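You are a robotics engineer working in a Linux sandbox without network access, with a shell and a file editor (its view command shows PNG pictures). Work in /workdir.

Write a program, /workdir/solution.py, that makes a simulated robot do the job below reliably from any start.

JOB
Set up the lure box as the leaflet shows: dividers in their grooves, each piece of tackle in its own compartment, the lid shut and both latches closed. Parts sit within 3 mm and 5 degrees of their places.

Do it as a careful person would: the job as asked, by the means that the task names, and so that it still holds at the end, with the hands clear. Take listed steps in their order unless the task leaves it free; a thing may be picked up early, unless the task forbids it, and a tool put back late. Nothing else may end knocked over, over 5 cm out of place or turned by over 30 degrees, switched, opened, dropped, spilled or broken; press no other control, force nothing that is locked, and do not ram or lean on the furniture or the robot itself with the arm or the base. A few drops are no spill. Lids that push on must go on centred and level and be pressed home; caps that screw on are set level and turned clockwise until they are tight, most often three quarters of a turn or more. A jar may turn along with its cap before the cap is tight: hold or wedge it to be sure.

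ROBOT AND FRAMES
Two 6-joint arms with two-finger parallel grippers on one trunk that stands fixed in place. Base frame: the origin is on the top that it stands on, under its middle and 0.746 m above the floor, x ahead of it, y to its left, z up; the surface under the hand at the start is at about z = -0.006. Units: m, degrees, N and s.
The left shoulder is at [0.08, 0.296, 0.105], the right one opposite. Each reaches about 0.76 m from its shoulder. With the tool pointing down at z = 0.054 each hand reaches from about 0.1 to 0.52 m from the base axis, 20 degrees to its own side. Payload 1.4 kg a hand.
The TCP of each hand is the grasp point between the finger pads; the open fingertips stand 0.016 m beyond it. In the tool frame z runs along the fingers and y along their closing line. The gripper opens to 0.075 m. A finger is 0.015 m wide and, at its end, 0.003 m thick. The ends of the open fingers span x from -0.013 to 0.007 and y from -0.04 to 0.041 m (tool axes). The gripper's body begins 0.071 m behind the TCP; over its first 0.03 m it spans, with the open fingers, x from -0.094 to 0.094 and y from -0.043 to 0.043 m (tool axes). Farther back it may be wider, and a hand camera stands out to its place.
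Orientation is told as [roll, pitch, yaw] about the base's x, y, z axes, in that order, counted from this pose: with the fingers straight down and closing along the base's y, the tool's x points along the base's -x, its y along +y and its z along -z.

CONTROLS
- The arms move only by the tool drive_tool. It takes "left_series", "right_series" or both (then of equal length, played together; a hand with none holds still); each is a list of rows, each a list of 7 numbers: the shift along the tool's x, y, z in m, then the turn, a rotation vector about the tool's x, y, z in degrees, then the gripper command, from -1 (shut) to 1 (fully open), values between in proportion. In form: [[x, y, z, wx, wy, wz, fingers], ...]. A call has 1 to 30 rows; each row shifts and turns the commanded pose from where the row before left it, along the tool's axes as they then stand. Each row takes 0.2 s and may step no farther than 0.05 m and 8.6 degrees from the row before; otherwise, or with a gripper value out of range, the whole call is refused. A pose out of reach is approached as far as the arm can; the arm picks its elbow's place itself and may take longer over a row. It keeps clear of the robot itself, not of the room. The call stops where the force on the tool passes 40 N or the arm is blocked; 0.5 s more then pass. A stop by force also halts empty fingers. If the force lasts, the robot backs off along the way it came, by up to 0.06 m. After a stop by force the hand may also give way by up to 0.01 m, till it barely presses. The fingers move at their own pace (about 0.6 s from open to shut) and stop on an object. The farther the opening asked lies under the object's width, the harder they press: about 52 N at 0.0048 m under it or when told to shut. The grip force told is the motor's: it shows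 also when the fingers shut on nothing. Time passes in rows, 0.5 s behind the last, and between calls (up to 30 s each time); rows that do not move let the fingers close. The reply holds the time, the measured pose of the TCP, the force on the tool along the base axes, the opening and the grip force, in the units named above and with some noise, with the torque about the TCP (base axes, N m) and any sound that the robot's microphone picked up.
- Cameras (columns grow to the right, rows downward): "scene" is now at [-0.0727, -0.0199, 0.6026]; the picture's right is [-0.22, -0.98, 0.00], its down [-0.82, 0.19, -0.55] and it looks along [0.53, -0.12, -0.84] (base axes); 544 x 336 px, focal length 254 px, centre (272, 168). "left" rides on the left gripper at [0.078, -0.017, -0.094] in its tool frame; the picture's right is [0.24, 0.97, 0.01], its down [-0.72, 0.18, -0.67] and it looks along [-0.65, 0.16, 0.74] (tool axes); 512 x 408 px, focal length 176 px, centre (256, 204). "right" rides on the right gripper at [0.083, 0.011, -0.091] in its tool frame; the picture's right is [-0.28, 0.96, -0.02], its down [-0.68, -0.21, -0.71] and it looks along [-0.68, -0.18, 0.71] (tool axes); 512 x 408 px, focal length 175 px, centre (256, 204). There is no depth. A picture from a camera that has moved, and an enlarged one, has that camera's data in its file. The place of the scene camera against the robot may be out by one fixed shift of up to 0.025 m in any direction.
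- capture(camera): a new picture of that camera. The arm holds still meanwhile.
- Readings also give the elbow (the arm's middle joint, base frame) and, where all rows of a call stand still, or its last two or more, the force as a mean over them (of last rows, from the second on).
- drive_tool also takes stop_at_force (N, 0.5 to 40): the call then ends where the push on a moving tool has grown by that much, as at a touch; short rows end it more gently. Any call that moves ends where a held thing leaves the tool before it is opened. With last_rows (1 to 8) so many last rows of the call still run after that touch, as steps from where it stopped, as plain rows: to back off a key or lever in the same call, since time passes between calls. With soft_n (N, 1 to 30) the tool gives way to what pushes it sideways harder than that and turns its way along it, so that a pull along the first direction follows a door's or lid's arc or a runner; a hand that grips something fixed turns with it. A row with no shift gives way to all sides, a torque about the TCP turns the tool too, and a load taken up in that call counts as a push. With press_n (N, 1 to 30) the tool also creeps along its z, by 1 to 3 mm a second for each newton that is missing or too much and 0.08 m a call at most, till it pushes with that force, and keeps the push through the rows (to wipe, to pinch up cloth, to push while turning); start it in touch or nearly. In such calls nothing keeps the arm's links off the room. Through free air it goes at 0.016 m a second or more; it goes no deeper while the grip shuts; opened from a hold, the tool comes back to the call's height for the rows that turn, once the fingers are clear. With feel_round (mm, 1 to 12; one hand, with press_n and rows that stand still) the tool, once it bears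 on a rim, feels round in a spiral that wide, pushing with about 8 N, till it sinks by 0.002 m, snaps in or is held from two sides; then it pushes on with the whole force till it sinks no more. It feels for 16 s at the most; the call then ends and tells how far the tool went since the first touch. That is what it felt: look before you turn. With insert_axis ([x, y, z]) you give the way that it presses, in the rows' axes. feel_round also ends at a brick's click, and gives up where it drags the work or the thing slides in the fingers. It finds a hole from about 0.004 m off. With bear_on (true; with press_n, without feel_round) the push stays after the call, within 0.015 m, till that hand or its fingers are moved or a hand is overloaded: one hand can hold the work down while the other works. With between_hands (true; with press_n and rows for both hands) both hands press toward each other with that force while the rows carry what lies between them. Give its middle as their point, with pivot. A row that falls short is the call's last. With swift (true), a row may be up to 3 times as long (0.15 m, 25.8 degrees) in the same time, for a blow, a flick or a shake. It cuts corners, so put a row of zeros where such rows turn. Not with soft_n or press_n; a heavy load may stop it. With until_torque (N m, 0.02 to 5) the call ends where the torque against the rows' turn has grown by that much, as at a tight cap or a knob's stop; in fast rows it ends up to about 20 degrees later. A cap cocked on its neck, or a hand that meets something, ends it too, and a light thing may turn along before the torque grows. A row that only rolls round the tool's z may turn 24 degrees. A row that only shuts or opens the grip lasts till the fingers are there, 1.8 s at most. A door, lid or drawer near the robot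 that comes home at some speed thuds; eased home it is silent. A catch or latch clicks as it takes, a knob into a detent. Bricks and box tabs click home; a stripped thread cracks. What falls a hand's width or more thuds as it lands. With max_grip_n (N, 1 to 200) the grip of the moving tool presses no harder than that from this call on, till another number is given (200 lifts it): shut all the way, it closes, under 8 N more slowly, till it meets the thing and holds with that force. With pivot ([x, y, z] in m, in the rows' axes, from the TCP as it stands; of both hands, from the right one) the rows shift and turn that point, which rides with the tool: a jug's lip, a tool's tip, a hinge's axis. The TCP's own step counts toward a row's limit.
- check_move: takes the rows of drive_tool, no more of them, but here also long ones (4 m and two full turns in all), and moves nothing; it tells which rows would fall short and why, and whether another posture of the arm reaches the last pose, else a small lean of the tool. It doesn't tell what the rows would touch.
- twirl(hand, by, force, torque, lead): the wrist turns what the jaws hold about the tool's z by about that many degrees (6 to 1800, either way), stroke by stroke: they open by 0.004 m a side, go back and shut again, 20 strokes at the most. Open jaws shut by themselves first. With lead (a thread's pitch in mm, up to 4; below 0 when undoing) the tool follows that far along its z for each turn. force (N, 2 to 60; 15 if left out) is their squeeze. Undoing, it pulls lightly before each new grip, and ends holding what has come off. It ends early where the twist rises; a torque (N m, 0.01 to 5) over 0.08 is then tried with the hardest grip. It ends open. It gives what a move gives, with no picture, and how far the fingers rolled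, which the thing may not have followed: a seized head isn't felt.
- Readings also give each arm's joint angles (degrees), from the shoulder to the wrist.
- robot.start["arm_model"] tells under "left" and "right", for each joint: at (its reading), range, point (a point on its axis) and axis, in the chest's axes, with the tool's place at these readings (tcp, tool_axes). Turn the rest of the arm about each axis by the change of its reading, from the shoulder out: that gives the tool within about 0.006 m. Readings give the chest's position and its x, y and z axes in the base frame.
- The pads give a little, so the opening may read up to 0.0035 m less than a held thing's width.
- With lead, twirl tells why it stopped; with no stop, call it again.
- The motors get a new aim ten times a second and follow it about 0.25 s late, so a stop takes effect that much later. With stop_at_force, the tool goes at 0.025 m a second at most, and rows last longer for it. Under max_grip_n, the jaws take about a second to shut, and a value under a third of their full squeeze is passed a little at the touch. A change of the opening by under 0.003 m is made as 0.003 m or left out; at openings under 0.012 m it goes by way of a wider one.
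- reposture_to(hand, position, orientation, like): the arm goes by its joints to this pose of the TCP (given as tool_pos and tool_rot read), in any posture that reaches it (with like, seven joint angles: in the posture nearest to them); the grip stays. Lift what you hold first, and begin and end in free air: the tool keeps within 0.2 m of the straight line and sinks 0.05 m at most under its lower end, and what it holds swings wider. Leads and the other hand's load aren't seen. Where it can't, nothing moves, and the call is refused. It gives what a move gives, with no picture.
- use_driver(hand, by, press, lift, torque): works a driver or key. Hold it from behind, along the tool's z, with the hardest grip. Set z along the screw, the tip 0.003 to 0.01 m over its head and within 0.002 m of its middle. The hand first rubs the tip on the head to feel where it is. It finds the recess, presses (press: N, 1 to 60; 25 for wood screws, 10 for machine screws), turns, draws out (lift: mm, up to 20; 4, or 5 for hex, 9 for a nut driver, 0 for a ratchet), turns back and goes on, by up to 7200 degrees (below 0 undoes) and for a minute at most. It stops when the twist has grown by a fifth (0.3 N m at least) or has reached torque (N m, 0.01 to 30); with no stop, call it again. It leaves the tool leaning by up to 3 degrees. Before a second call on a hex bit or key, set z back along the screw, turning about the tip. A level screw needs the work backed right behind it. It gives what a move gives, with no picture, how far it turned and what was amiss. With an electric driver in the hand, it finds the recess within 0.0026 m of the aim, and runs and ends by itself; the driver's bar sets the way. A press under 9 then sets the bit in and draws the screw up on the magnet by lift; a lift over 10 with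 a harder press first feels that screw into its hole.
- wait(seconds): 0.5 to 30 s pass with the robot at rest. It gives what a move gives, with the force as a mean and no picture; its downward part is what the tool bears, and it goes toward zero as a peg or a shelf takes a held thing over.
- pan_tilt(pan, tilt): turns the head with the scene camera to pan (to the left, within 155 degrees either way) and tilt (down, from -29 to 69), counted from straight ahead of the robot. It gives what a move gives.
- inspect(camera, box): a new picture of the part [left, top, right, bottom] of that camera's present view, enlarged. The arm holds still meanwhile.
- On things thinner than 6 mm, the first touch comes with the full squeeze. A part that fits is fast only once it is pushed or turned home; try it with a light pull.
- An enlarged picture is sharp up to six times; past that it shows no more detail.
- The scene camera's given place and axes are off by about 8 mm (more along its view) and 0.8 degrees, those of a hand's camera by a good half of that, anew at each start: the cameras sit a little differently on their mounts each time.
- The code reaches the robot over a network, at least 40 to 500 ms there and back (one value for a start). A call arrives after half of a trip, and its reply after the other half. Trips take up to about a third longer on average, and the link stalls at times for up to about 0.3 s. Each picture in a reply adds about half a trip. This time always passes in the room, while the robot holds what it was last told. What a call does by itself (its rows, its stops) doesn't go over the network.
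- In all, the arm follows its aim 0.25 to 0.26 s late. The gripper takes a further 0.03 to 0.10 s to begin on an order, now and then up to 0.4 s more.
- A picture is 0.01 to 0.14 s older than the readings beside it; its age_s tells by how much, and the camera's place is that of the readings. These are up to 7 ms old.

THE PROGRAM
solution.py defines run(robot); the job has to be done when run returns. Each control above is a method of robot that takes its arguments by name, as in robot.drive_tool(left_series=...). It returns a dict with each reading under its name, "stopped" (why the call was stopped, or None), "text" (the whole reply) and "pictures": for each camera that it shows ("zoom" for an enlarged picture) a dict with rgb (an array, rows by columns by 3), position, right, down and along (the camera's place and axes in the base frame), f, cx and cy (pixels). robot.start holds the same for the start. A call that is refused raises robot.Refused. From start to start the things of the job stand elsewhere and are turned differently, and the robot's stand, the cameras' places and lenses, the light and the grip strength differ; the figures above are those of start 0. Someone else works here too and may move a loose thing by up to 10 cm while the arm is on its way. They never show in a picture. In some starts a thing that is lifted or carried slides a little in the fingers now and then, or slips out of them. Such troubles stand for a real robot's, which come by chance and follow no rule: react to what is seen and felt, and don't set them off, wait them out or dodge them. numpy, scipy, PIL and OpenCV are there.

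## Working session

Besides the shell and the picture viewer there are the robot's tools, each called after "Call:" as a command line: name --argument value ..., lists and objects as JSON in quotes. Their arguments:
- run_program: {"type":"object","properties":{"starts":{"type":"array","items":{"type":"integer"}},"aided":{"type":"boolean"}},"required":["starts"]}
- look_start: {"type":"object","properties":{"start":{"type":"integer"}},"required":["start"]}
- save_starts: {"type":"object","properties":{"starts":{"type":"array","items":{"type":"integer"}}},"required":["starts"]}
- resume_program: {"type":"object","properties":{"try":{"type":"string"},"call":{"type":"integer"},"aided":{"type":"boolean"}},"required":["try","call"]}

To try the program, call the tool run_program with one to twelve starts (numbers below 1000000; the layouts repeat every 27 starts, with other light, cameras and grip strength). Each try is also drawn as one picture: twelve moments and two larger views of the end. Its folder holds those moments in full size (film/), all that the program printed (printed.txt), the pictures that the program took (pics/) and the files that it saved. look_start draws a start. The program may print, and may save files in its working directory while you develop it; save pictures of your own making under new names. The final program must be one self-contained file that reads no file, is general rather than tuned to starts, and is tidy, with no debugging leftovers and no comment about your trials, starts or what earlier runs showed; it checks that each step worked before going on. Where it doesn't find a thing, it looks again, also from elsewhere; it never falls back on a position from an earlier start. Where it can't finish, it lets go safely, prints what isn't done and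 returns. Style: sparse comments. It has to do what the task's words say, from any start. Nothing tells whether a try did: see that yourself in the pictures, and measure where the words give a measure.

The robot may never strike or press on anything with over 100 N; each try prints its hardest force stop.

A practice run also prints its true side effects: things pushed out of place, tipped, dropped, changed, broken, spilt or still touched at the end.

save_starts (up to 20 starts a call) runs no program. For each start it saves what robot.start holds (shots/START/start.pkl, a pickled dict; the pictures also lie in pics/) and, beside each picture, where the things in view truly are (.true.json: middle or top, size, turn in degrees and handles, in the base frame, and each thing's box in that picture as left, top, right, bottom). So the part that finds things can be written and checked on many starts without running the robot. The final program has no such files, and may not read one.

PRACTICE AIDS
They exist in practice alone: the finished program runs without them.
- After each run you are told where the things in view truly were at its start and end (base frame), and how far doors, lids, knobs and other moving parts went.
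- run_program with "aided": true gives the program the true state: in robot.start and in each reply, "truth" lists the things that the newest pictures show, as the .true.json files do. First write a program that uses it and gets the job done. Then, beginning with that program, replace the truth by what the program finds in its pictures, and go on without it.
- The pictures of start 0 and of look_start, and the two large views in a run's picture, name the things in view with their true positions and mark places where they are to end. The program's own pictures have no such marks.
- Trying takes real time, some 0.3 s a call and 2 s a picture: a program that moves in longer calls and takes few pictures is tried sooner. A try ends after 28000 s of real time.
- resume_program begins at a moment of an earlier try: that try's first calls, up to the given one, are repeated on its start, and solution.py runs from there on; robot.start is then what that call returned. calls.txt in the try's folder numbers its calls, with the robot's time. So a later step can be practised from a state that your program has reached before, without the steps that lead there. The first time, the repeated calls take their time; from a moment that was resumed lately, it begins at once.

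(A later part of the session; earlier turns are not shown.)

```bash
cd /workdir; cat dev/p8_job.py
```

```text
# ---------------------------------------------------------------- the job

class Job:
    def __init__(self, robot):
        self.rig = Rig(robot)
        self.scene, self.known, self.arms = Scene(self.rig), self.rig.known, self.rig.arms
        self.parked = {'right': np.array([-125.0, 0, 65, 75, 0, 0]), 'left': np.array([self.arms['left'].q[0], -15, 70, 70, 0, 0])}
        self.overview, self.held, self.hold, self.homes, self.fitted = None, None, None, {}, {}

    # moving about

    def go(self, arm, goal):
        """Moves through free air to a tool pose or to joint angles."""
        q = goal if np.ndim(goal) == 1 else arm.solve(goal, -1)
        load = moved(inv(grasp(self.held, pose(), self.hold)), self.held.balls) if self.held and self.hold.arm is arm else None
        for _ in range(6):
            way = None if q is None else self.scene.space(arm, max(arm.width, arm.opening), load).route(arm.q, q)
            if way is None:
                break
            stopped = arm.follow(way[1:], 0.04 if load is None else 0.03, rest=3)
            log('go', arm.side, q.round(), len(way), stopped)
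            if not stopped:
                return
            if stopped != BARRED:
                raise Trouble('the %s arm was stopped: %s' % (arm.side, stopped))
        raise Trouble('there is no free way for the %s arm' % arm.side)

    def raise_arms(self):
        for arm in self.arms.values():
            T, turn = arm.T, rz(arm.q[0])
            lifts = [arm.solve(pose(T[:3, 3] + 0.05 * UP, turn @ ry(-a) @ turn.T @ T[:3, :3])) for a in (0, 10, 20, 30)]
            arm.follow([q for q in lifts if q is not None][:1] + [np.r_[arm.q[0], -15, 70, 70, 0, 0], self.parked[arm.side]])

    def park(self, but=None):
        for arm in self.arms.values():
            if arm is not but and np.abs(arm.q - self.parked[arm.side]).max() > 5:
                self.go(arm, self.parked[arm.side])

    def use(self, arm):
        self.park(but=arm)
        if not arm.calibrated:
            self.calibrate(arm)

    # looking about

    def face(self, point, turn=0.0, tilt=58.0):
        return self.rig.turn_head(deg(np.arctan2(point[1], point[0] + 0.16)) + turn, tilt)

    def box_outline(self, scale=1.1):
        return corners(block(self.scene.B, -scale * BOX * [1, 1, 0], scale * BOX))

    def find_box(self):
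        scene, views = self.scene, []
        for pan in (-15, -55, 25, -95, 65):
            views.append(self.rig.turn_head(pan, 52))
            rough = scene.find_box(views)
            if rough is not None:
                view = self.face(rough[:3, 3])
                again = scene.find_box([view])
                self.known.reset_box(rough if again is None else again)
                if self.known.learn_box(self.rig.close_up(view, self.box_outline(1.2)), scene.bands, 0.015, 0.3) > 0.3:
                    return view
        raise Trouble('the lure box is not to be seen')

    def survey(self):
        scene, views = self.scene, [self.find_box()]
        self.overview = self.rig.close_up(views[0], ring(0.5, 0) + scene.B[:3, 3], 9)
        views[0].T = self.known.camera(views[0])
        views += [self.face(scene.B[:3, 3], 45, 55), self.face(scene.B[:3, 3], 0, 35)]
        if not scene.find_furniture(views):
            scene.find_furniture(views + [self.face(scene.B[:3, 3], -35, 40)])
        self.face(scene.B[:3, 3])
        self.calibrate(self.arms['right'])
        self.overview.T = self.known.camera(self.overview)
        self.locate(scene.tackle + ['rack'], [self.overview])
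        return True

    def viewpoints(self, arm, points, count):
        """Joint settings from which the hand's camera sees these points."""
        rng, space, mount = np.random.default_rng(0), self.scene.space(arm, OPEN), self.known.hand_camera(arm.side)
        view, middle, found = View(self.rig.lenses[arm.side], arm.T @ mount), points.mean(0), []
        for part in arm.parts()[:6]:
            view.hide(part)
        screens = [block(lid_frame(self.scene.B, max(self.scene.lid, 90)), [-BOX[0], -LID, 0], [BOX[0], 0, 0.004])] + FRAME
        for _ in range(6000):
            eye = middle + rng.uniform([-0.27, -0.27, 0.14], [0.27, 0.27, 0.3])
            R = rot(rng.normal(size=3) * [0.45, 0.45, 0]) @ rz(rng.uniform(0, 360)) @ DOWN
            view.T = pose(eye, R @ mount[:3, :3])
            if R[2, 2] < -0.55 and view.shows(view.project(points), 5).mean() > 0.85:
                q = arm.solve(view.T @ inv(mount), 5)
                if q is not None and not behind(middle[None], eye, screens)[0] and space.clearance(q) > 0.035:
                    found.append(q)
                    if len(found) == count:
                        break
        return found

    def calibrate(self, arm):
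        """Looks at the box from many sides, which tells the errors of the arm's joints and of its camera."""
        options, done = self.viewpoints(arm, self.box_outline(), 60), []
        for _ in range(min(14, len(options))):
            spread = [min([norm((q - d) * [1, 1.5, 1.5, 1, 1, 0.4]) for d in done] or [-norm(q - arm.q)]) for q in options]
            q = options.pop(int(np.argmax(spread)))
            try:
                self.go(arm, q)
            except Trouble:
                continue
            view = self.rig.close_up(self.rig.wide(arm.side), self.box_outline(1.1 if done else 1.35))
            quality = self.known.learn_box(view, self.scene.bands, (0.025, 0.015, 0.012, 0.008)[min(len(done), 3)])
            log('cal', quality)
            if quality > 0.4:
                done.append(q)
            if len(done) == 8:
                break
        if len(done) < 4:
            raise Trouble('the %s hand gets no good view of the box' % arm.side)
        arm.calibrated = True

    def look_over(self):
        """A fine view of the table with the arms out of the way; the last such view while something is held."""
        if not self.held:
            self.park()
            self.overview = self.rig.close_up(self.face(self.scene.B[:3, 3]), ring(0.5, 0) + self.scene.B[:3, 3], 4)
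            self.scene.refresh(self.overview)
        return self.overview

    def look_around(self, centre):
        """Views of the table from the head, then from a hand for what the head has not seen, beginning near centre."""
        yield self.rig.close_up(self.face(centre), ring(0.17, 0) + centre, 2)
        self.park()
        P = lattice(np.arange(-0.05, 0.8, 0.04), np.arange(-0.8, 0.45, 0.04), [self.scene.z + 0.015])
        P = P[self.scene.open_to(P, 0.015) & (norm(P - ARM_BASE['right'], axis=1) < 0.8)]
        for turn in (-45, 40, 0):
            view = self.rig.close_up(self.face(self.scene.B[:3, 3], turn, 60), P, 4)
            yield view
            P = P[~view.shows(view.project(P[:, None] + ring(0.03, 0, 6))).all(1)] if turn else P
        for _ in range(5):
            target = P[np.argmin(norm(P - centre, axis=1))] if len(P) else centre
            for arm in self.arms.values():
                options = self.viewpoints(arm, ring(0.1, 0) + target, 12)
                if options:
                    self.use(arm)
                    self.go(arm, min(options, key=lambda q: norm((arm.tool(q) @ self.known.mount[arm.side])[:2, 3] - target[:2])))
                    view = self.rig.close_up(self.rig.wide(arm.side), ring(0.25, 0) + target, 4)
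                    yield view
                    P = P[~view.shows(view.project(P[:, None] + ring(0.02, 0, 6))).all(1)]
                    break
            P = P[norm(P - target, axis=1) > 0.05]

    def locate(self, things, views=()):
        """Finds pieces of tackle, or the 'rack', anywhere on the table."""
        scene, missing = self.scene, list(things)
        last = scene.rack if missing == ['rack'] else missing[0].T
        for view in itertools.chain(views, self.look_around((scene.B if last is None else last)[:3, 3])):
            missing = [t for t in missing if not (scene.find_rack([view], scene.B[:3, 3], 0.65) if t == 'rack' else
                                                  scene.find_tackle(t, [view], scene.B[:3, 3], 0.8))]
            if not missing:
                break
        self.face(scene.B[:3, 3])
        return not missing

    def sight_box(self, view, hidden=()):
        """Follows the box, which slides easily."""
        seen = view.without(hidden)
        for shift, turn, reach in ((0.001, 0.4, 0.004), (0.006, 2.5, 0.015)):
            self.known.loosen_box(shift, turn)
            before = self.scene.B
            quality = self.known.learn_box(seen, self.scene.bands, reach)
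            log('box', view.camera, quality, local(before, self.scene.B))
            if quality > 0.4:
                view.T = seen.T
                return True
        return False

    # taking and placing

    def take(self, thing, hold):
        """Closes the fingers on the thing."""
        scene, arm, boxed = self.scene, hold.arm, thing.seat is not None
        self.use(arm)
        arm.opening = opening = min(OPEN, thing.width + (0.007 if boxed else thing.slack))
        self.go(arm, shifted(grasp(thing, scene.where(thing), hold), hold.out))
        before = scene.where(thing)
        self.sight(thing, arm)
        T = scene.where(thing)
        again = rated(thing, T, hold, grip_space(scene, thing, arm, boxed), boxed)
        log('take', thing.name, hold.merit, arm.side, hold[2:5], again and again.merit, 'moved', local(before, T), check(self, thing, T))
        if again is None or again.merit < min(hold.merit - 2, 6) or norm(gap(before, T) * [1, 1, 1, 0, 0, 0.05]) > 0.015:
            raise Trouble('the %s is not where it was' % thing.name)
        G = grasp(thing, T, hold)
        stopped = arm.glide(shifted(G, 0.85 * hold.out), G, step=0.008)
        miss = np.inf if stopped else arm.settle(G, 0.001, 2)
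        if miss < 0.004:
            arm.set_fingers(0, thing.squeeze)
        log('gripped', stopped, miss, arm.width * 1000, self.rig.reply[arm.side + '_wrist_force'])
        if not arm.has(thing):
            arm.set_fingers(opening)
            arm.glide(shifted(G, hold.out))
            raise Trouble('the fingers missed the %s' % thing.name)

    def sight(self, thing, arm):
        """Measures a thing below the hand."""
        scene, T, wide = self.scene, self.scene.where(thing), self.rig.wide(arm.side)
        if isinstance(thing, Handle):
            if thing.name == 'box' and not self.sight_box(wide):
                self.find_box()
            if thing.name == 'rack' and not scene.sight_rack([wide], [scene.rack], 0.006):
                self.locate(['rack'], [wide])
            return
        if thing.seat is not None:
            self.sight_box(wide)
            if not self.sight_seat(thing, wide):
                self.recover(thing, T)
                raise Trouble('the %s is not where it was' % thing.name)
            return
        scene.refresh(wide, but=thing)
        near = self.rig.close_up(wide, moved(T, thing.balls + [0, 0, 0, 0.02]))
        if isinstance(thing, Divider):
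            if not (scene.sight_divider(thing, [near], 0.002) or scene.sight_rack([wide], [scene.rack], 0.008)):
                self.locate(['rack'], [wide])
                raise Trouble('the dividers are not where they were')
            return
        T, quality = scene.outline(thing, [near], T, [0.003, 0.003, 0.0005, 0, 0, 0.06 * (not thing.alike)])
        log('sight', quality)
        if quality > 0.35 and thing.alike:
            thing.T = T
        elif not (scene.find_tackle(thing, [near], T[:3, 3], 0.04) or scene.find_tackle(thing, [wide], T[:3, 3], 0.15)):
            self.locate([thing])
            raise Trouble('the %s is not where it was' % thing.name)

    def lift(self, thing, hold):
        G = grasp(thing, self.scene.where(thing), hold)
        thing.T = thing.seat = thing.slot = None
        self.held, self.hold = thing, hold
        hold.arm.glide(shifted(G, hold.out))
        self.keep(thing, hold.arm)

    def keep(self, thing, arm):
        """Makes sure that the thing is still in the hand."""
        if not arm.has(thing):
            log('LOST', thing.name, arm.width, self.rig.reply['text'][-300:])
            self.held = None
            self.recover(thing, pose(arm.T[:3, 3] * [1, 1, 0] + self.scene.z * UP))
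            raise Trouble('the %s slipped from the fingers' % thing.name)

    def recover(self, thing, T):
        thing.T, thing.seat = T, None
        if isinstance(thing, Divider) or not self.locate([thing]):
            thing.T = None

    def bring(self, thing, hold, T):
        """Carries the held thing to just above the pose T."""
        try:
            self.go(hold.arm, shifted(grasp(thing, T, hold), hold.out))
        finally:
            self.keep(thing, hold.arm)

    def sight_held(self, thing, arm, held):
        """Measures the box, and the thing that is held above it. Returns that thing's pose in the tool."""
        near, load = moved(arm.T @ held, thing.balls + [0, 0, 0, 0.015]), [thing.solid(arm.T @ held)]
        wide = self.rig.wide(arm.side)
        if not self.sight_box(wide, load):
            self.find_box()
            return None
        views = [self.rig.close_up(wide, near), self.rig.close_up(self.rig.wide('scene'), np.vstack([near[:, :3], self.box_outline()]), 2)]
        if not self.sight_box(views[1], load):
            views.pop()
        if isinstance(thing, Divider):
            sigma = [0.0006, 0.003, 0.002, 0.03, 0.012, 0.01]
        else:
            sigma = [0.0025, 0.0025, 0.002] + ([0, 0, 0] if thing.alike else [0, 0.05, 0.05])
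        T, quality = self.scene.outline(thing, views, arm.T @ held, sigma)
        log('held', quality, local(arm.T @ held, T), check(self, thing, T))
        return inv(arm.T) @ T if quality > 0.25 else held

    def sight_seat(self, thing, wide):
        """Measures a thing in the box."""
        scene = self.scene
        near = self.rig.close_up(wide, moved(scene.where(thing), thing.balls + [0, 0, 0, 0.015]))
        if isinstance(thing, Divider):
            sigma = [0.001, 0.0005, 0.002, 0.01, 0.01, 0.02]
        else:
            sigma = [0.003, 0.004, 0, 0, 0, 0.08 * (not thing.alike)]
        T, quality = scene.outline(thing, [near], scene.where(thing), sigma)
        log('seat', thing.name, quality, local(scene.B @ thing.place, T), check(self, thing, T))
        if quality > 0.25:
            thing.seat = inv(scene.B) @ T
            miss = gap(thing.place, thing.seat)
            thing.done = norm(miss[:3]) < 0.0018 and norm(miss[3:]) < rad(3)
        return quality > 0.25

    def let_go(self, thing, hold):
        arm, self.held = hold.arm, None
        arm.set_fingers(thing.width + 0.007)
        arm.glide(shifted(arm.T, 0.8 * hold.out), rest=2)

    def set_down(self, thing, hold, T):
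        self.bring(thing, hold, T)
        hold.arm.glide(shifted(grasp(thing, T, hold), -0.0005 * UP), step=0.005)
        self.let_go(thing, hold)
        thing.T = T

    def set_in(self, thing, hold):
        """Lowers the held thing into its place in the box and checks how it sits."""
        scene, arm, held = self.scene, hold.arm, inv(grasp(thing, pose(), hold))
        for nudge in ([0, 0], [0, 0], [0, 0.0015], [0, -0.0015], [0.0012, 0], [-0.0012, 0], [0, 0.003], [0, -0.003]):
            if norm(gap(arm.T, shifted(grasp(thing, scene.B @ thing.place, hold), hold.out))[:3]) > 0.012:
                self.bring(thing, hold, scene.B @ thing.place)
            seen = self.sight_held(thing, arm, held)
            if seen is None:
                continue
            held = seen
            P = scene.B @ pose([*nudge, 0]) @ thing.place @ inv(held)
            log('hover', arm.settle(shifted(P, 0.045 * UP), 0.0006))
            for height, step in ((0.032, 0.004), (0.012, 0.006), (0.003, 0.004)):
                stopped = arm.glide(shifted(P, height * UP), step=step)
                log('down', height, stopped, gap(P, arm.T)[:3] @ scene.B[:3, :3] * 1000, self.rig.reply[arm.side + '_wrist_force'])
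                if stopped or gap(P, arm.T)[2] > height + 0.004:
                    break
            else:
                if isinstance(thing, Divider):
                    arm.glide(shifted(P, -0.005 * UP), step=0.004)
                    log('home', gap(P, arm.T)[:3] @ scene.B[:3, :3] * 1000, self.rig.reply[arm.side + '_wrist_force'])
                else:
                    arm.settle(shifted(P, 0.003 * UP), 0.0006, 3)
                arm.glide(P, step=0.003)
                log('set', gap(P, arm.T)[:3] @ scene.B[:3, :3] * 1000)
                self.let_go(thing, hold)
                thing.seat = thing.place
                self.sight(thing, arm)
                return
            arm.glide(shifted(P, hold.out), rest=2)
            self.keep(thing, arm)
        raise Trouble('the %s does not go into its place' % thing.name)

    def move_on(self, thing, legs, stop):
        """Takes the thing to its place in the box, or to a stop on the table."""
        _, first, last = legs[0]
        if self.held is not thing:
            self.take(thing, first)
            self.lift(thing, first)
        if stop is None:
            self.set_in(thing, last)
        else:
            self.set_down(thing, last, stop)

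    def ends(self, thing):
        """The holds on a thing where it is, and those at its place."""
        scene = self.scene
        firsts = [self.hold] if self.held is thing else holds(scene, thing, scene.where(thing), thing.seat is not None)
        return firsts, holds(scene, thing, scene.B @ thing.place, True)

    def slide(self, body, goals, worth, spared=None):
        """Slides the box or the rack over the table, first clearing its way. Returns whether a slide was to be had."""
        scene, view = self.scene, self.look_over()
        movable = [t for t in scene.tackle if t is not spared and t.T is not None and top(holds(scene, t, t.T, False)) > 3]
        plan = best_slide(scene, body, goals, worth, view, movable)
        if plan is None:
            log('NO SLIDE', body)
            return False
        log('SLIDE', body, plan.merit, local(scene.pose_of(body), plan.goal), plan.hold[2:5], plan.hold.merit, [t.name for t in plan.in_the_way])
        self.homes.setdefault(body, scene.pose_of(body))
        lane = [around(moved(T, OUTLINES[body])) for T in between(scene.pose_of(body), plan.goal, 4)]
        for thing in plan.in_the_way:
            _, legs, stop = stopover(scene, thing, *self.ends(thing), scene.free_spots(view, lane))
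            if not legs:
                raise Trouble('the %s is in the way of the %s' % (thing.name, body))
            self.move_on(thing, legs, stop)
        handle, hold, arm = plan.handle, plan.hold, plan.hold.arm
        self.take(handle, hold)
        grip = inv(scene.pose_of(body)) @ grasp(handle, scene.where(handle), hold)
        arm.glide(*[T @ grip for T in between(scene.pose_of(body), plan.goal, 12)[1:]], step=0.005, rest=2)
        log('slid', local(plan.goal @ grip, arm.T), self.rig.reply[arm.side + '_wrist_force'])
        T = arm.T @ inv(grip)
        T = pose([*T[:2, 3], scene.z], rz(yaw_of(T)))
        if body == 'box':
            self.known.move_box(T)
            self.known.loosen_box(0.005, 3)
        else:
            scene.rack = T
        self.let_go(handle, hold)
        self.sight(handle, arm)
        log('after', local(plan.goal, scene.pose_of(body)))
        return True

    def begin(self, stroke, styles, opening, skip):
        """Brings an arm to the start of a stroke. Returns the arm and the poses that follow."""
        found = strokes(self.scene, stroke, styles, opening, skip)
        if not found:
            raise Trouble('no arm reaches it')
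        _, arm, style = found[0]
        log('stroke', stroke.__name__, found[0].merit, arm.side, style)
        self.use(arm)
        arm.opening = opening
        for _ in range(3):
            self.go(arm, stroke(self.scene.B, *style)[0])
            if not self.sight_box(self.rig.wide(arm.side)):
                self.find_box()
            first, *rest = stroke(self.scene.B, *style)
            if norm(gap(arm.T, first)[:3]) < 0.012:
                return arm, rest
        raise Trouble('the box does not stay put')

    # the steps

    def fit_divider(self, groove):
        scene, d = self.scene, self.fitted.get(groove)
        if d is None or d.slot is not None:
            if scene.rack is None and not self.locate(['rack']):
                raise Trouble('the dividers are not to be seen')
            place = pose([*groove, FLOOR])
            lasts = holds(scene, Divider(0), scene.B @ place, True)
            d = max(scene.racked, key=lambda d: top(pairs(d, holds(scene, d, scene.where(d), False), lasts)))
            self.fitted[groove], d.place = d, place
        return self.stow(d)

    def stow(self, thing):
        """Brings a thing one step nearer to its place. Returns whether it is there."""
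        scene = self.scene
        if thing.done:
            return True
        if self.held is not thing and scene.where(thing) is None and not self.locate([thing]):
            raise Trouble('the %s is not to be seen' % thing.name)
        firsts, lasts = self.ends(thing)
        legs, stop = pairs(thing, firsts, lasts), None
        merit = top(legs)
        log('plan', thing.name, top(firsts), top(lasts), merit)
        if merit < 5 and thing in scene.tackle and firsts and lasts:
            staged = stopover(scene, thing, firsts, lasts, scene.free_spots(self.look_over()))
            log('stopover', staged[0], staged[1] and staged[2][:3, 3])
            if staged[0] > merit + 2.5:
                merit, legs, stop = staged
        if merit < (2 if thing.slot is None else 6) and not self.held and self.make_room(thing, firsts, lasts, merit):
            return False
        if not legs:
            raise Trouble('the %s is out of reach' % thing.name)
        self.move_on(thing, legs, stop)
        return thing.done

    def make_room(self, thing, firsts, lasts, merit):
        """Slides the rack or the box so that the thing and its place come within reach."""
        scene = self.scene
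        body = 'rack' if thing.slot is not None and top(firsts) < top(lasts) else 'box'
        if body == 'rack':
            def ease(there):
                return min(top(pairs(d, holds(there, d, there.where(d), False), lasts)) for d in {scene.racked[0], scene.racked[-1]})
        else:
            upright = list(itertools.product(self.arms.values(), TILTS[:3], [0]))
            boxed = thing.seat is not None
            styles = upright if boxed else styles_of(holds(scene.supposing(body, pose([9, 9, scene.z])), thing, scene.where(thing), False), 5)

            def ease(there):
                first = top(styles and holds(there, thing, there.where(thing), boxed, styles))
                return min(first, top(first > 0 and holds(there, thing, there.B @ thing.place, True, upright)))

        def worth(there):
            gained = ease(there)
            return gained if gained > max(merit, 0) + 3 else -np.inf

        turns = range(-45, 46, 15) if body == 'rack' else (-20, 0, 20)
        return self.slide(body, poses_around(scene.pose_of(body), 0.15, 0.025, turns), worth, thing)

    def put_back(self, body):
        """Slides the box or the rack back to where it stood."""
        home = self.homes.get(body)
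        if home is None or norm(gap(self.scene.pose_of(body), home) * [1, 1, 0, 0, 0, 0.1]) < 0.03:
            return True
        if not self.slide(body, poses_around(home, 0.01, 0.01, (-8, 0, 8)), lambda there: 10):
            raise Trouble('the way back is not free')
        return False

    def check_seats(self):
        """Looks at everything in the box once more and mends what has shifted."""
        scene, arm = self.scene, self.arms['right']
        things = list(self.fitted.values()) + scene.tackle
        self.use(arm)
        above = scene.B[:3, 3] + 0.3 * UP
        self.go(arm, min(self.viewpoints(arm, self.box_outline(), 40) or [arm.q],
                         key=lambda q: norm((arm.tool(q) @ self.known.mount[arm.side])[:3, 3] - above)))
        wide = self.rig.wide(arm.side)
        self.sight_box(wide)
        for thing in things:
            self.sight_seat(thing, wide)
        return True

    def shut_lid(self):
        scene = self.scene
        arm, poses = self.begin(lid_stroke, lid_styles(), CAGE, ['lid', *LATCHES])
        arm.glide(*poses, step=0.008, rest=5)
        scene.lid = 0.0
        view = self.rig.wide(arm.side)
        if not (self.sight_box(view) and scene.lid_looks_shut(view)):
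            scene.lid = LID_OPEN
        return scene.lid == 0

    def close_latch(self, x, presses):
        scene = self.scene
        if scene.latches[x] > 14:
            arm, poses = self.begin(latch_stroke, latch_styles(x, (25, 15, 5, -5), range(0, -181, -30)), 0, ['lid', x])
            arm.glide(poses[0], step=0.006)
            arm.settle(poses[0], 0.001, 2)
            arm.glide(*poses[1:], step=0.004)
        else:
            arm, (on_lid,) = self.begin(pinch_stroke, latch_styles(x, (12, 7, 2), (0, 180)), PINCH, ['lid', x])
            self.pinch(arm, on_lid, next(presses))
        wide = self.rig.wide(arm.side)
        latch = [[*apply(scene.B, [x, -0.098, 0.035]), 0.04]]
        return self.sight_box(wide) and scene.sight_latch(x, self.rig.close_up(wide, latch)) and scene.latches[x] < 4

    def pinch(self, arm, on_lid, press):
        """Bears on the lid with one finger, so that the box stays put, and snaps the latch home with the other."""
        arm.glide(shifted(on_lid, 0.006 * UP), step=0.005)
        arm.settle(shifted(on_lid, 0.004 * UP), 0.001, 2)
        for depth in np.arange(0.008, 0.045, 0.004):
            if arm.glide(shifted(on_lid, -depth * UP), step=0.004, rest=2, start=shifted(on_lid, (0.004 - depth) * UP)):
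                break
            log('press', depth, local(on_lid, arm.T), self.rig.reply[arm.side + '_wrist_force'])
            if self.rig.reply[arm.side + '_wrist_force'][2] > press:
                break
        self.rig.sounds.clear()
        for opening in np.arange(PINCH - 0.004, 0.022, -0.004):
            arm.set_fingers(opening, 45)
            log('pinch', arm.width, self.rig.reply[arm.side + '_grip_force'], self.rig.reply[arm.side + '_wrist_force'])
            if any('click' in sound for sound in self.rig.sounds):
                break
        inward = (PINCH - arm.width) / 2 * self.scene.B[:3, 1]
        arm.glide(shifted(on_lid, inward), shifted(on_lid, inward + 0.035 * UP), step=0.005)

    def persist(self, step, *arguments, tries=9):
        """Repeats a step till it reports success."""
        trouble = Trouble('it did not come right in %d tries' % tries)
        for _ in range(tries):
            try:
                if step(*arguments):
                    return
            except Trouble as error:
                log('TROUBLE', error)
                trouble = error
        raise trouble

    def steps(self):
        yield 'find the box and the parts', self.survey
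        for k, groove in enumerate(GROOVES, 1):
            yield 'fit divider %d' % k, self.fit_divider, groove
        for thing in self.scene.tackle:
            yield 'stow the ' + thing.name, self.stow, thing
        yield 'put the box back', self.put_back, 'box'
        yield 'put the divider block back', self.put_back, 'rack'
        yield 'check the compartments', self.check_seats
        yield 'shut the lid', self.shut_lid
        for side, x in zip(('left', 'right'), LATCHES):
            yield 'close the %s latch' % side, self.close_latch, x, itertools.chain((13, 21), itertools.repeat(29))
```

```bash
cd /workdir; cat dev/p0_core.py dev/p1_body.py dev/p4_rig.py
```

```text
"""Stocks the lure box as its leaflet shows, then shuts the lid and both latches."""
import copy
import itertools
import re
from collections import namedtuple

import cv2
import numpy as np
from scipy import ndimage
from scipy.spatial import ConvexHull
from scipy.spatial.transform import Rotation

rad, deg, norm = np.radians, np.degrees, np.linalg.norm
UP = np.array([0.0, 0.0, 1.0])
DOWN = np.diag([-1.0, 1.0, -1.0])


# ---------------------------------------------------------------- geometry

def rot(v):
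    return cv2.Rodrigues(np.asarray(v, float))[0]


def rotvec(R):
    return Rotation.from_matrix(R).as_rotvec()


def rx(a):
    return rot([rad(a), 0, 0])


def ry(a):
    return rot([0, rad(a), 0])


def rz(a):
    return rot([0, 0, rad(a)])


def unit(v):
    v = np.asarray(v, float)
    return v / (norm(v, axis=-1, keepdims=True) + 1e-12)


def wrap(a, period=360.0):
    return (a + period / 2) % period - period / 2


def pose(p=(0, 0, 0), R=None):
    T = np.eye(4)
    T[:3, 3] = p
    if R is not None:
        T[:3, :3] = R
    return T


def inv(T):
    return pose(-T[:3, :3].T @ T[:3, 3], T[:3, :3].T)


def apply(T, p):
    return np.asarray(p, float) @ T[:3, :3].T + T[:3, 3]


def shifted(T, d):
    return pose(T[:3, 3] + d, T[:3, :3])


def nudged(T, x):
    """T shifted by x[:3] and turned about its own origin by x[3:], both in the outer axes."""
    return pose(T[:3, 3] + x[:3], rot(x[3:6]) @ T[:3, :3])


def gap(A, B):
    """The nudge that takes A to B."""
    return np.r_[B[:3, 3] - A[:3, 3], rotvec(B[:3, :3] @ A[:3, :3].T)]


def yaw_of(T):
    return deg(np.arctan2(T[1, 0], T[0, 0]))


# ---------------------------------------------------------------- kinematics

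ARM_BASE = {'left': np.array([0.06, 0.3, 0.105]), 'right': np.array([0.06, -0.3, 0.105])}
SHOULDER, UPPER, FORE, FORE_BEND, WRIST = 0.02, 0.26403, 0.25225, 13.75, 0.074
FLANGE = np.array([0.044, 0.0, 0.1663])
Q_LOW = np.array([-148.0, -88, 2, -88, -88, -118])
Q_HIGH = np.array([148.0, 118, 175, 88, 88, 118])


def chain(side, q):
    """The tool's pose, and a point on each joint's axis with that axis."""
    Z = rz(q[0])
    out, across = Z[:, 0], Z[:, 1]

    def link(a):
        return np.sin(rad(a)) * out + np.cos(rad(a)) * UP

    shoulder = ARM_BASE[side] + SHOULDER * out
    elbow = shoulder + UPPER * link(q[1])
    wrist = elbow + FORE * link(q[1] + q[2] - FORE_BEND)
    knuckle = wrist + WRIST * link(q[1] + q[2] + q[3])
    R4 = Z @ ry(q[1] + q[2] + q[3])
    R = R4 @ rx(q[4]) @ rz(q[5])
    points = np.array([ARM_BASE[side], shoulder, elbow, wrist, knuckle, knuckle])
    axes = np.array([UP, across, across, across, R4[:, 0], R[:, 2]])
    return pose(knuckle + R @ FLANGE, R), points, axes


def fk(side, q):
    return chain(side, q)[0]


def ik(side, T):
    """Joint angles for a tool pose, or None where the arm is too short."""
    R = T[:3, :3]
    k = T[:3, 3] - R @ FLANGE - ARM_BASE[side]
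    q0 = deg(np.arctan2(k[1], k[0]))
    L = rz(-q0) @ R
    pitch = deg(np.arctan2(L[0, 2], L[2, 2])) % 360
    M = ry(-pitch) @ L
    r = np.hypot(k[0], k[1]) - SHOULDER - WRIST * np.sin(rad(pitch))
    h = k[2] - WRIST * np.cos(rad(pitch))
    c = (r * r + h * h - UPPER ** 2 - FORE ** 2) / (2 * UPPER * FORE)
    if abs(c) > 1:
        return None
    bend = np.arccos(c)
    q1 = deg(np.arctan2(r, h) - np.arctan2(FORE * np.sin(bend), UPPER + FORE * c))
    q2 = deg(bend) + FORE_BEND
    return np.array([q0, q1, q2, pitch - q1 - q2, deg(np.arctan2(-M[1, 2], M[2, 2])),
                     deg(np.arctan2(-M[0, 1], M[0, 0]))])


def read_pose(reply, side):
    a = reply[side + '_tool_rot']
    return pose(reply[side + '_tool_pos'], rz(a[2]) @ ry(a[1]) @ rx(a[0]) @ DOWN)


def jacobian(side, q):
    """The tool's nudge for a degree of each joint."""
    T, points, axes = chain(side, q)
    return rad(np.vstack([np.cross(axes, T[:3, 3] - points).T, axes.T]))


def joints_near(side, q, T, doubt):
    """Joint angles within about doubt of q that fit the tool's reading T."""
    weight = 1 / np.array([0.0001] * 3 + [0.001] * 3)
    J = jacobian(side, q) * weight[:, None]
    return q + np.linalg.solve(J.T @ J + np.eye(6) / doubt ** 2, J.T @ (weight * gap(fk(side, q), T)))


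def read_joints(reply, side):
    q = np.array(reply[side + '_joint angles'])[[0, 1, 3, 4, 5, 6]] - [0, 0, 0, 0, 90, 0]
    if side == 'left':
        q *= [-1, 1, 1, 1, -1, -1]
    return joints_near(side, q, read_pose(reply, side), 0.04)


def weight_torques(side, q):
    T, points, axes = chain(side, q)
    middles = np.vstack([(points[1:4] + points[2:5]) / 2, points[4], apply(T, [-0.04, 0, -0.1])])
    weights = 9.81 * np.array([1.2, 1.0, 0.45, 0.4, 0.8]) * (np.arange(1, 6) >= np.arange(6)[:, None])
    lever = weights @ middles - weights.sum(1)[:, None] * points
    return lever[:, 0] * axes[:, 1] - lever[:, 1] * axes[:, 0]


# ---------------------------------------------------------------- solids: blocks, and balls (x, y, z, radius)

def beads(a, b, n):
    return np.linspace(np.array(a, float), np.array(b, float), n)


def moved(T, balls):
    return np.c_[apply(T, balls[:, :3]), balls[:, 3]]


def block(T, lo, hi, rounding=0.0):
    """The span from lo to hi in the frame T; its upright edges may be rounded."""
    lo, hi = np.array(lo, float), np.array(hi, float)
    return T @ pose((lo + hi) / 2), (hi - lo) / 2, rounding


def drum(T, radius, bottom, top):
    return block(T, [-radius, -radius, bottom], [radius, radius, top], radius)


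def around(balls):
    """A block that holds these balls."""
    middle = balls[:, :3].mean(0)
    axes = np.linalg.svd(balls[:, :3] - middle)[2].T
    local = (balls[:, :3] - middle) @ axes
    return block(pose(middle, axes), (local - balls[:, 3:]).min(0), (local + balls[:, 3:]).max(0))


def corners(b):
    return apply(b[0], b[1] * np.array([[i, j, k] for i in (-1, 1) for j in (-1, 1) for k in (-1, 1)]))


class Solids:
    def __init__(self, blocks):
        self.blocks = list(blocks)
        self.T, self.half, self.rounding = (np.array([b[k] for b in blocks]) for k in range(3))

    def distances(self, P, pick=slice(None)):
        T, half, r = self.T[pick], self.half[pick], self.rounding[pick, None]
        d = np.abs((P[None] - T[:, None, :3, 3]) @ T[:, :3, :3]) - half[:, None]
        x, y, z = d[..., 0] + r, d[..., 1] + r, d[..., 2]
        flat = np.hypot(np.maximum(x, 0), np.maximum(y, 0)) + np.minimum(np.maximum(x, y), 0) - r
        return np.hypot(np.maximum(flat, 0), np.maximum(z, 0)) + np.minimum(np.maximum(flat, z), 0)

    def clearance(self, balls, most=0.05):
        """The least distance to any of the balls, counted up to most."""
        middle = balls[:, :3].mean(0)
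        size = (norm(balls[:, :3] - middle, axis=1) + balls[:, 3]).max()
        near = self.distances(middle[None])[:, 0] < size + most
        return min(most, (self.distances(balls[:, :3], near) - balls[:, 3]).min()) if near.any() else most


# ---------------------------------------------------------------- the robot's body

OPEN, TIP = 0.075, 0.0163


def finger_balls():
    """One finger, its pad in the plane y = 0: a triangle that thickens towards the hand."""
    z, back, front, thick = np.array([[-60, -50, -40, -20, -10, 0, 16], [-94, -66, -50, -33, -27, -20, -5],
                                      [12.5, 11.7, 11, 9.4, 8.7, 8, 6], [23, 22, 18, 10.5, 6.5, 4.3, 2.4]]) / 1000
    rows = []
    for h in np.array([15, 11, 7, 3, -1, -5, -10, -15, -21, -28, -37, -48]) / 1000:
        r = np.interp(h, z, thick) / 2
        rows.append(beads([np.interp(h, z, back) + r, r, h, r], [np.interp(h, z, front) - r, r, h, r], 3 + int(h < 5)))
    return np.vstack(rows)


FINGER = finger_balls()
HEEL = beads([-0.088, 0.012, -0.069, 0.012], [0.002, 0.012, -0.069, 0.012], 6)
PALM = np.array([[x, y, -0.086, 0.018] for x in (-0.081, -0.056, -0.032, -0.007) for y in (-0.029, 0, 0.029)])
BARREL = beads([-0.044, 0, -0.115, 0.032], [-0.044, 0, -0.19, 0.032], 4)
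STALK = {side: np.vstack([beads([0, 0, -0.125, 0.012], [0.09, y, -0.107, 0.012], 5), [0.09, y, -0.105, 0.026]])
         for side, y in (('left', -0.016), ('right', 0.016))}
MAST = [drum(pose(), 0.053, -0.02, 0.04), drum(pose(), 0.042, 0, 0.095), drum(pose([0, 0, 0.08], ry(-19.5)), 0.02, 0, 0.48)]
FRAME = MAST + [block(pose(p * [1, 1, 0]), [-0.042, -0.107, -0.02], [0.039, 0.107, 0.009]) for p in ARM_BASE.values()] + [
    drum(pose(p * [1, 1, 0]), 0.04, 0, 0.13) for p in ARM_BASE.values()]


def hand_parts(side, width):
    finger, heel, flip = FINGER + [0, width / 2, 0, 0], HEEL + [0, width / 2, 0, 0], [1, -1, 1, 1]
    return [finger, finger * flip, heel, heel * flip, PALM, BARREL, STALK[side]]


def link_parts(side, q, stand):
    """The tool's pose, and the wrist, forearm and upper arm."""
    T, (_, shoulder, elbow, wrist, knuckle, _), axes = chain(side, q)
    crook = elbow + 0.06 * rot(rad(FORE_BEND - 90) * axes[1]) @ unit(wrist - elbow)
    joint = np.array([[*wrist, 0.045], [*knuckle, 0.04], [*(knuckle - 0.06 * axes[4]), 0.042]])
    parts = [joint, beads([*crook, 0.05], [*wrist, 0.036], 7), beads([*shoulder, 0.042], [*elbow, 0.048], 7)]
    return stand @ T, [moved(stand, part) for part in parts]

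# ---------------------------------------------------------------- the robot: calibration, arms, cameras

class Trouble(Exception):
    """A step that did not work."""


BARRED = 'it would meet the robot'


class Calibration:
    """What is known of the box's pose and of the errors of the joints and cameras, refined picture by picture."""

    BOX, SCENE, ARM = slice(0, 4), slice(4, 13), {'left': slice(13, 33), 'right': slice(33, 53)}
    JITTER = np.array([0.08] * 6 + [0.0003] * 3 + [0.0015] * 3)

    def __init__(self, start):
        arm = [1.5] * 6 + [0.04, 0.06, 0.3] + [0.006] * 3 + [0.007] * 3 + [0.02] * 3 + [0.003, 0.006]
        self.cov = np.diag(np.square([0, 0, 0.007, 0] + [0.014] * 3 + [0.006] * 3 + [0.012] * 3 + arm + arm))
        self.x, self.rough_box = np.zeros(len(self.cov)), pose([0, 0, -0.006])
        self.mount = {side: inv(fk(side, read_joints(start, side))) @ camera_pose(start['pictures'][side])
                      for side in ARM_BASE}
        # Amid the work the errors nearly cancel at the fingertips.
        for side, turn in (('left', -20), ('right', 20)):
            q = np.array([turn, 10.0, 95, 75, 0, 0])
            tips = np.array([self.tool(side, q, x)[:3, 3] for x in np.eye(len(self.x) + 1, len(self.x)) * 1e-6])
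            J = (tips[:-1] - tips[-1]).T / 1e-6
            self.cov -= self.cov @ J.T @ np.linalg.inv(J @ self.cov @ J.T + np.eye(3) * 0.004 ** 2) @ J @ self.cov

    def box(self, x=None):
        b = (self.x if x is None else x)[self.BOX]
        return nudged(self.rough_box, [b[0], b[1], b[2], 0, 0, b[3]])

    def joint_errors(self, side, torques, x=None):
        a = (self.x if x is None else x)[self.ARM[side]]
        return a[:6] + np.r_[0, a[6:9], 0, 0] * torques + np.array([0, 0, 0, 0.18, 0.1, 0]) * np.tanh(torques / 0.1)

    def stand(self, side, x=None):
        """How the arm truly stands against its nominal place."""
        a = (self.x if x is None else x)[self.ARM[side]]
        return nudged(pose(ARM_BASE[side]), [*a[15:19], a[19] - 0.015, 0]) @ pose(-ARM_BASE[side])

    def tool(self, side, q, x=None):
        return self.stand(side, x) @ fk(side, q + self.joint_errors(side, weight_torques(side, q), x))

    def hand_camera(self, side, x=None):
        return nudged(self.mount[side], (self.x if x is None else x)[self.ARM[side]][9:15])

    def camera(self, view, x=None, jitter=np.zeros(12)):
        x = self.x if x is None else x
        if view.camera == 'scene':
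            s = x[self.SCENE]
            return nudged(shifted(view.told, s[:3]) @ nudged(pose(), s[3:]), jitter[6:])
        return nudged(self.tool(view.camera, view.q + jitter[:6], x) @ self.hand_camera(view.camera, x), jitter[6:])

    def reset_box(self, T):
        """Starts afresh from a rough pose; the table's height is kept."""
        free = [0, 1, 3]
        self.rough_box = pose([*T[:2, 3], self.rough_box[2, 3]], T[:3, :3])
        self.x[free], self.cov[free], self.cov[:, free] = 0, 0, 0
        self.loosen_box(0.05, 12)

    def move_box(self, T):
        self.x[[0, 1, 3]] += gap(self.box(), T)[[0, 1, 5]]

    def loosen_box(self, shift, turn):
        self.cov[self.BOX, self.BOX] += np.diag(np.square([shift, shift, 0, rad(turn)]))

    def learn(self, view, place, bands, reach, least):
        """Takes in one picture of a known shape; place(x, jitter) is its pose in the camera."""
        n = len(self.x)
        prior = np.diag(np.r_[np.zeros(n), self.JITTER ** 2])
        prior[:n, :n] = self.cov
        step, cov, quality = fit_bands([(view, lambda y: place(self.x + y[:n], y[n:]), bands)], prior, reach)
        if quality > least:
            self.x, self.cov = self.x + step[:n], cov[:n, :n]
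            view.T = self.camera(view, jitter=step[n:])
        return quality

    def learn_box(self, view, bands, reach, least=0.4):
        return self.learn(view, lambda x, jitter: inv(self.camera(view, x, jitter)) @ self.box(x), bands, reach, least)


class Space:
    """Where one arm is free to be, with its fingers opened to width and a load (balls in the tool's frame).

    Fingers and load may come nearer to the table, at the height floor, by dip.
    """

    frame, travel = Solids(FRAME), np.array([0.01, 0.01, 0.008, 0.005, 0.004, 0.0025])

    def __init__(self, arm, blocks, floor, width, load=None, dip=0.0):
        self.side, self.stand, self.shunned, self.solids = arm.side, arm.stand, arm.shunned, Solids(blocks)
        parts = hand_parts(arm.side, width)
        tips = np.vstack(parts[:2] + ([] if load is None else [load]))
        self.hand = np.vstack([tips] + parts[2:4] + [p + [0, 0, 0, 0.002] for p in parts[4:]])
        self.floor = floor - dip * (np.arange(len(self.hand) + 3) < len(tips))

    def gaps(self, q):
        """The least distances to the room and to the robot itself."""
        T, (wrist, forearm, upper) = link_parts(self.side, q, self.stand)
        hand = np.vstack([moved(T, self.hand), wrist + [0, 0, 0, 0.005]])
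        room = min((hand[:, 2] - hand[:, 3] - self.floor).min(), self.solids.clearance(hand))
        if room < -0.003:
            return room, 0.0
        a, d = upper[0, :3], upper[-1, :3] - upper[0, :3]
        nearest = a + np.clip((hand[:, :3] - a) @ d / (d @ d), 0, 1)[:, None] * d
        return (min(room, self.solids.clearance(np.vstack([forearm, upper[1:]])) - 0.005),
                min((norm(hand[:, :3] - nearest, axis=1) - hand[:, 3]).min() - 0.038, self.frame.clearance(hand),
                    self.frame.clearance(forearm), *(0.4 * norm((q - s) * self.travel) - 0.004 for s in self.shunned)))

    def clearance(self, q):
        room, own = self.gaps(q)
        return min(room, own - 0.004)

    def passes(self, a, b, need):
        """Whether the straight way between two joint settings keeps need(q) clear."""
        length, s = np.abs(b - a) @ self.travel + 1e-9, 0.0
        while s < length:
            q = a + (b - a) * s / length
            room = self.clearance(q)
            if room < need(q):
                return False
            s += max(0.008, room)
        return True

    def route(self, a, b, margin=0.028):
        """Joint waypoints from a to b, or None. Near its ends the way may be as tight as they are."""
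        ends = [(q, fk(self.side, q), self.clearance(q) - 0.002) for q in (a, b)]

        def need(q):
            p = fk(self.side, q)[:3, 3]
            return min(margin, *(room + 0.15 * norm(p - T[:3, 3]) for _, T, room in ends))

        if self.passes(a, b, need):
            return [a, b]
        rng = np.random.default_rng(1)
        trees = [[(a, None)], [(b, None)]]
        low = np.array([min(a[0], b[0]) - 25, -50, 40, 0, -50, -115])
        high = np.array([max(a[0], b[0]) + 25, 60, 130, 86, 50, 115])
        for turn in range(500):
            goal, tips = np.clip(rng.uniform(low, high), Q_LOW + 4, Q_HIGH - 4), [None, None]
            for k in (turn % 2, 1 - turn % 2):
                node = min(trees[k], key=lambda n: np.abs(n[0] - goal) @ [2, 2, 2, 1, 1, 0.5])
                while node[0] is not goal:
                    d = goal - node[0]
                    q = goal if np.abs(d).max() <= 15 else node[0] + d * 15 / np.abs(d).max()
                    if not self.passes(q, node[0], need):
                        break
                    node = (q, node)
                    trees[k].append(node)
                tips[k], goal = node, node[0]
            if tips[0][0] is tips[1][0]:
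                halves = [[], []]
                for half, node in zip(halves, tips):
                    while node:
                        half.append(node[0])
                        node = node[1]
                return self.shortened(halves[0][::-1] + halves[1][1:], need, rng)
        return None

    def shortened(self, way, need, rng):
        for _ in range(25):
            i, j = np.sort(rng.integers(len(way), size=2))
            if j > i + 1 and self.passes(way[i], way[j], need):
                way[i:j + 1] = np.linspace(way[i], way[j], j - i + 1)
        return way


class Arm:
    """One arm. Poses and joint angles are true ones; the errors of the readings and the friction are made up for."""

    PLAY = np.array([0.18, 0.05, 0.0, 0.03, 0.08, 0.05])

    def __init__(self, rig, side):
        self.rig, self.side = rig, side
        self.command = read_pose(rig.reply, side)
        self.read = read_joints(rig.reply, side)
        self.aim, self.links, self.sense = self.read.copy(), self.read.copy(), np.zeros(6)
        self.opening, self.calibrated, self.shunned = OPEN, False, []
        self.update(self.read)

    def update(self, read):
        self.read, self.width = read, self.rig.reply[self.side + '_gripper_width']
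        self.links = np.clip(self.links, read - self.PLAY, read + self.PLAY)

    @property
    def q(self):
        return self.links + self.rig.known.joint_errors(self.side, weight_torques(self.side, self.links))

    @property
    def stand(self):
        return self.rig.known.stand(self.side)

    @property
    def T(self):
        return self.tool(self.q)

    @property
    def other(self):
        return self.rig.arms['left' if self.side == 'right' else 'right']

    def tool(self, q):
        return self.stand @ fk(self.side, q)

    def parts(self):
        T, links = link_parts(self.side, self.q, self.stand)
        return [moved(T, part) for part in hand_parts(self.side, self.width)] + links

    def solve(self, T, margin=1.0):
        q = ik(self.side, inv(self.stand) @ T)
        if q is None:
            return None
        read = q - self.rig.known.joint_errors(self.side, np.array([0, 8, 5.5, 0.1, 0, 0]))
        return q if (read > Q_LOW + margin).all() and (read < Q_HIGH - margin).all() and read[2] > 21 + margin else None

    def aim_for(self, q, sense):
        """The joint command under which the arm, coming in these senses, rests at q."""
        torques = weight_torques(self.side, q)
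        friction = np.array([0.4, 0.3, 0.2, 0.6, 0.5, 0.55]) + np.array([0, 0.1, 0.12, 0.35, 0.5, 0]) * np.abs(torques)
        sag = np.array([0, 0.02, 0.02, 0.3, 0.55, 0]) * torques
        return q - self.rig.known.joint_errors(self.side, torques) + sense * (friction + self.PLAY) - sag

    def rows(self, poses):
        steps = [inv(A) @ B for A, B in zip([self.command] + poses, poses)]
        return [np.r_[D[:3, 3], deg(rotvec(D[:3, :3])), 2 * self.opening / OPEN - 1].tolist() for D in steps]

    def barred(self, poses):
        """Whether the robot's own guard would stop the arm on this way. That posture is shunned from then on."""
        short = re.search(r'fall short: rows? (\d+)', self.rig.call('check_move', **{self.side + '_series': self.rows(poses)})['text'])
        if short:
            log('BARRED', self.rig.robot.last_text[:200])
            self.shun(poses[int(short.group(1)) - 1])
        return bool(short)

    def shun(self, command):
        q = ik(self.side, command)
        if q is not None:
            self.shunned.append(q + self.q - self.read)

    def send(self, aims, step=0.04, rest=1, **options):
        """Drives through joint commands. Returns why the call was stopped, or None."""
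        poses, visited, last, before = [], [], self.aim, self.command
        for aim in aims:
            aim = np.clip(aim, np.maximum(Q_LOW + 0.1, [-180, -180, 18, -180, -180, -180]), Q_HIGH - 0.1)
            for n in range(1, 400):
                part = [fk(self.side, q) for q in np.linspace(last, aim, n + 1)[1:]]
                moves = np.array([gap(A, B) for A, B in zip([before] + part, part)])
                if norm(moves[:, :3], axis=1).max() < step and deg(norm(moves[:, 3:], axis=1)).max() < min(8.3, step * 300):
                    break
            poses, visited = poses + part, visited + list(np.linspace(last, aim, n + 1)[1:])
            last, before = aim, part[-1]
        poses += [before] * rest
        space = Space(self, [around(part) for part in self.other.parts()], -1.0, OPEN)
        tight = any(min(space.gaps(q)) < 0.035 for q in visited[::-2])
        for first in range(0, len(poses), 30):
            batch = poses[first:first + 30]
            if tight and self.barred(batch):
                self.aim = visited[min(first, len(visited)) - 1] if first else self.aim
                return BARRED
            reply = self.rig.call('drive_tool', **{self.side + '_series': self.rows(batch)}, **options)
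            short = re.search(r'arm can: rows? (\d+).*?short by ([\d.]+) m and ([\d.]+)', reply['text'])
            if reply['stopped']:
                self.command, self.aim, self.sense = read_pose(reply, self.side), self.read.copy(), np.zeros(6)
                return reply['stopped']
            if short:
                log('SHORT', short.group(0))
                A, B = ([self.command] + batch)[int(short.group(1)) - 1:][:2]
                left = (float(short.group(2)) + 0.1 * rad(float(short.group(3)))) / (norm(gap(A, B).reshape(2, 3), axis=1) @ [1, 0.1] + 1e-6)
                self.command, self.aim, self.sense = nudged(A, gap(A, B) * max(0, 1 - left)), self.read.copy(), np.zeros(6)
                self.shun(B)
                return BARRED
            self.command = batch[-1]
        self.aim = last
        return None

    def follow(self, way, step=0.04, **options):
        aims, last = [], self.q
        for q in way:
            going = np.abs(q - last) > 0.06
            self.sense = np.where(going, np.sign(q - last), self.sense)
            last = np.where(going, q, last)
            aims.append(self.aim_for(q, self.sense))
        return self.send(aims, step, **options)

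    def glide(self, *poses, step=0.01, start=None, **options):
        """Moves along straight lines through these poses, as far as they are in reach."""
        way = []
        for A, B in zip((self.T if start is None else start,) + poses, poses):
            move = gap(A, B)
            n = int(max(norm(move[:3]) / 0.008, deg(norm(move[3:])) / 3)) + 1
            way += [self.solve(nudged(A, move * k / n), -3.0) for k in range(1, n + 1)]
        return self.follow(list(itertools.takewhile(lambda q: q is not None, way)), step, **options)

    def settle(self, T, within=0.0007, tries=5):
        """Works off what the friction has left of a move. Returns the distance that remains."""
        for attempt in range(tries + 1):
            miss = gap(self.T, T)
            if attempt == tries or (norm(miss[:3]) < within and norm(miss[3:]) < within * 15):
                return norm(miss[:3])
            weight = np.array([1, 1, 1, 0.08, 0.08, 0.08])
            J = jacobian(self.side, self.q) * weight[:, None]
            moving = np.ones(6, bool)
            for least in (0.05, 0.1, None):
                turn = np.linalg.solve((J * moving).T @ (J * moving) + np.eye(6) * 0.0004 ** 2, (J * moving).T @ (weight * miss))
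                if least:
                    moving &= np.abs(turn) > least
            sense = np.where(moving, np.sign(turn), self.sense)
            aim = np.where(sense == self.sense, self.aim + turn, self.aim_for(self.q + turn, sense) - 0.15 * sense)
            self.sense = sense
            if self.send([aim]):
                return norm(gap(self.T, T)[:3])

    def set_fingers(self, opening, force=None):
        self.opening = float(np.clip(opening, 0, OPEN))
        self.send([], rest=1, **({} if force is None else {'max_grip_n': force}))
        for _ in range(3):
            before = self.width
            if abs(before - self.opening) < 0.001:
                break
            self.send([], rest=2)
            if abs(self.width - before) < 0.0005:
                break

    def has(self, thing):
        return self.opening == 0 and max(0.0006, 0.7 * thing.width - 0.002) < self.width < 1.2 * thing.width + 0.002


class Rig:
    def __init__(self, robot):
        self.robot, self.reply = robot, robot.start
        self.known = Calibration(robot.start)
        self.arms = {side: Arm(self, side) for side in ('right', 'left')}
        self.lenses = dict(robot.start['pictures'])
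        self.sounds = []

    def call(self, name, **arguments):
        reply = getattr(self.robot, name)(**arguments)
        if reply.get('heard'):
            self.sounds.append(str(reply['heard']))
        if 'right_tool_pos' in reply:
            self.reply = reply
            for arm in self.arms.values():
                arm.update(read_joints(reply, arm.side))
        return reply

    def view(self, camera, pic, white=None):
        view = View(pic, None)
        view.camera, view.told = camera, camera_pose(pic)
        if camera != 'scene':
            arm = self.arms[camera]
            arm.update(joints_near(camera, arm.read, view.told @ inv(self.known.mount[camera]), 0.5))
            view.q = arm.links
        view.T = self.known.camera(view)
        for side, arm in self.arms.items():
            for k, part in enumerate(arm.parts()):
                if side != camera or k != 6:
                    view.hide(part, 0.002 if side == camera and k < 6 else 0.008)
        for solid in FRAME:
            view.hide(corners(solid))
        view.white = table_colour(view) if white is None else white
        return view

    def wide(self, camera):
        self.lenses[camera] = self.call('capture', camera=camera)['pictures'][camera]
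        return self.view(camera, self.lenses[camera])

    def turn_head(self, pan, tilt):
        self.call('pan_tilt', pan=float(np.clip(pan, -150, 150)), tilt=float(np.clip(tilt, 0, 68)))
        return self.wide('scene')

    def close_up(self, whole, points, tiles=1):
        """An enlarged picture of these points in the latest wide view, put together from up to so many tiles."""
        left, top, w, h = cv2.boundingRect(whole.paint(np.zeros_like(whole.hidden), points))
        span, middle = np.array([w, h]), np.array([left + w / 2, top + h / 2])
        grids = [np.array([i, j]) for i in (1, 2, 3) for j in (1, 2, 3) if i * j <= tiles]
        grid = min(grids, key=lambda g: max(1 / 6, ((span / g + 2) / whole.size).max()) * g.prod() ** 0.15)
        share = max(((span / grid + 2) / whole.size).max(), 1 / 6)
        if min(w, h) < 2 or share > 0.85:
            return whole
        size = np.round(whole.size * share).astype(int)
        total = np.minimum((size - 2) * grid + 2, whole.size)
        corner = np.clip(np.round(middle - total / 2), 0, whole.size - total).astype(int)
        mosaic = None
        for i, j in np.ndindex(*grid):
            at = corner + (total - size) * [i, j] // np.maximum(grid - 1, 1)
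            tile = self.call('inspect', camera=whole.camera, box=np.r_[at, at + size].tolist())['pictures']['zoom']
            gain = (whole.rgb[at[1]:at[1] + size[1], at[0]:at[0] + size[0]].mean((0, 1)) + 1) / (np.mean(tile['rgb'], (0, 1)) + 1)
            if mosaic is None:
                shape = tuple((total * tile['f'] / whole.f).astype(int))
                mosaic = dict(tile, rgb=np.zeros(shape[::-1] + (3,), np.float32))
            A = np.float32([[1, 0, mosaic['cx'] - tile['cx']], [0, 1, mosaic['cy'] - tile['cy']]])
            here = cv2.warpAffine(np.ones(tile['rgb'].shape[:2], np.float32), A, shape) > 0.01
            mosaic['rgb'][here] = cv2.warpAffine(np.float32(tile['rgb'] * gain), A, shape, borderMode=cv2.BORDER_REPLICATE)[here]
        view = self.view(whole.camera, mosaic, whole.white)
        view.T = whole.T @ inv(whole.told) @ view.told
        return view
```

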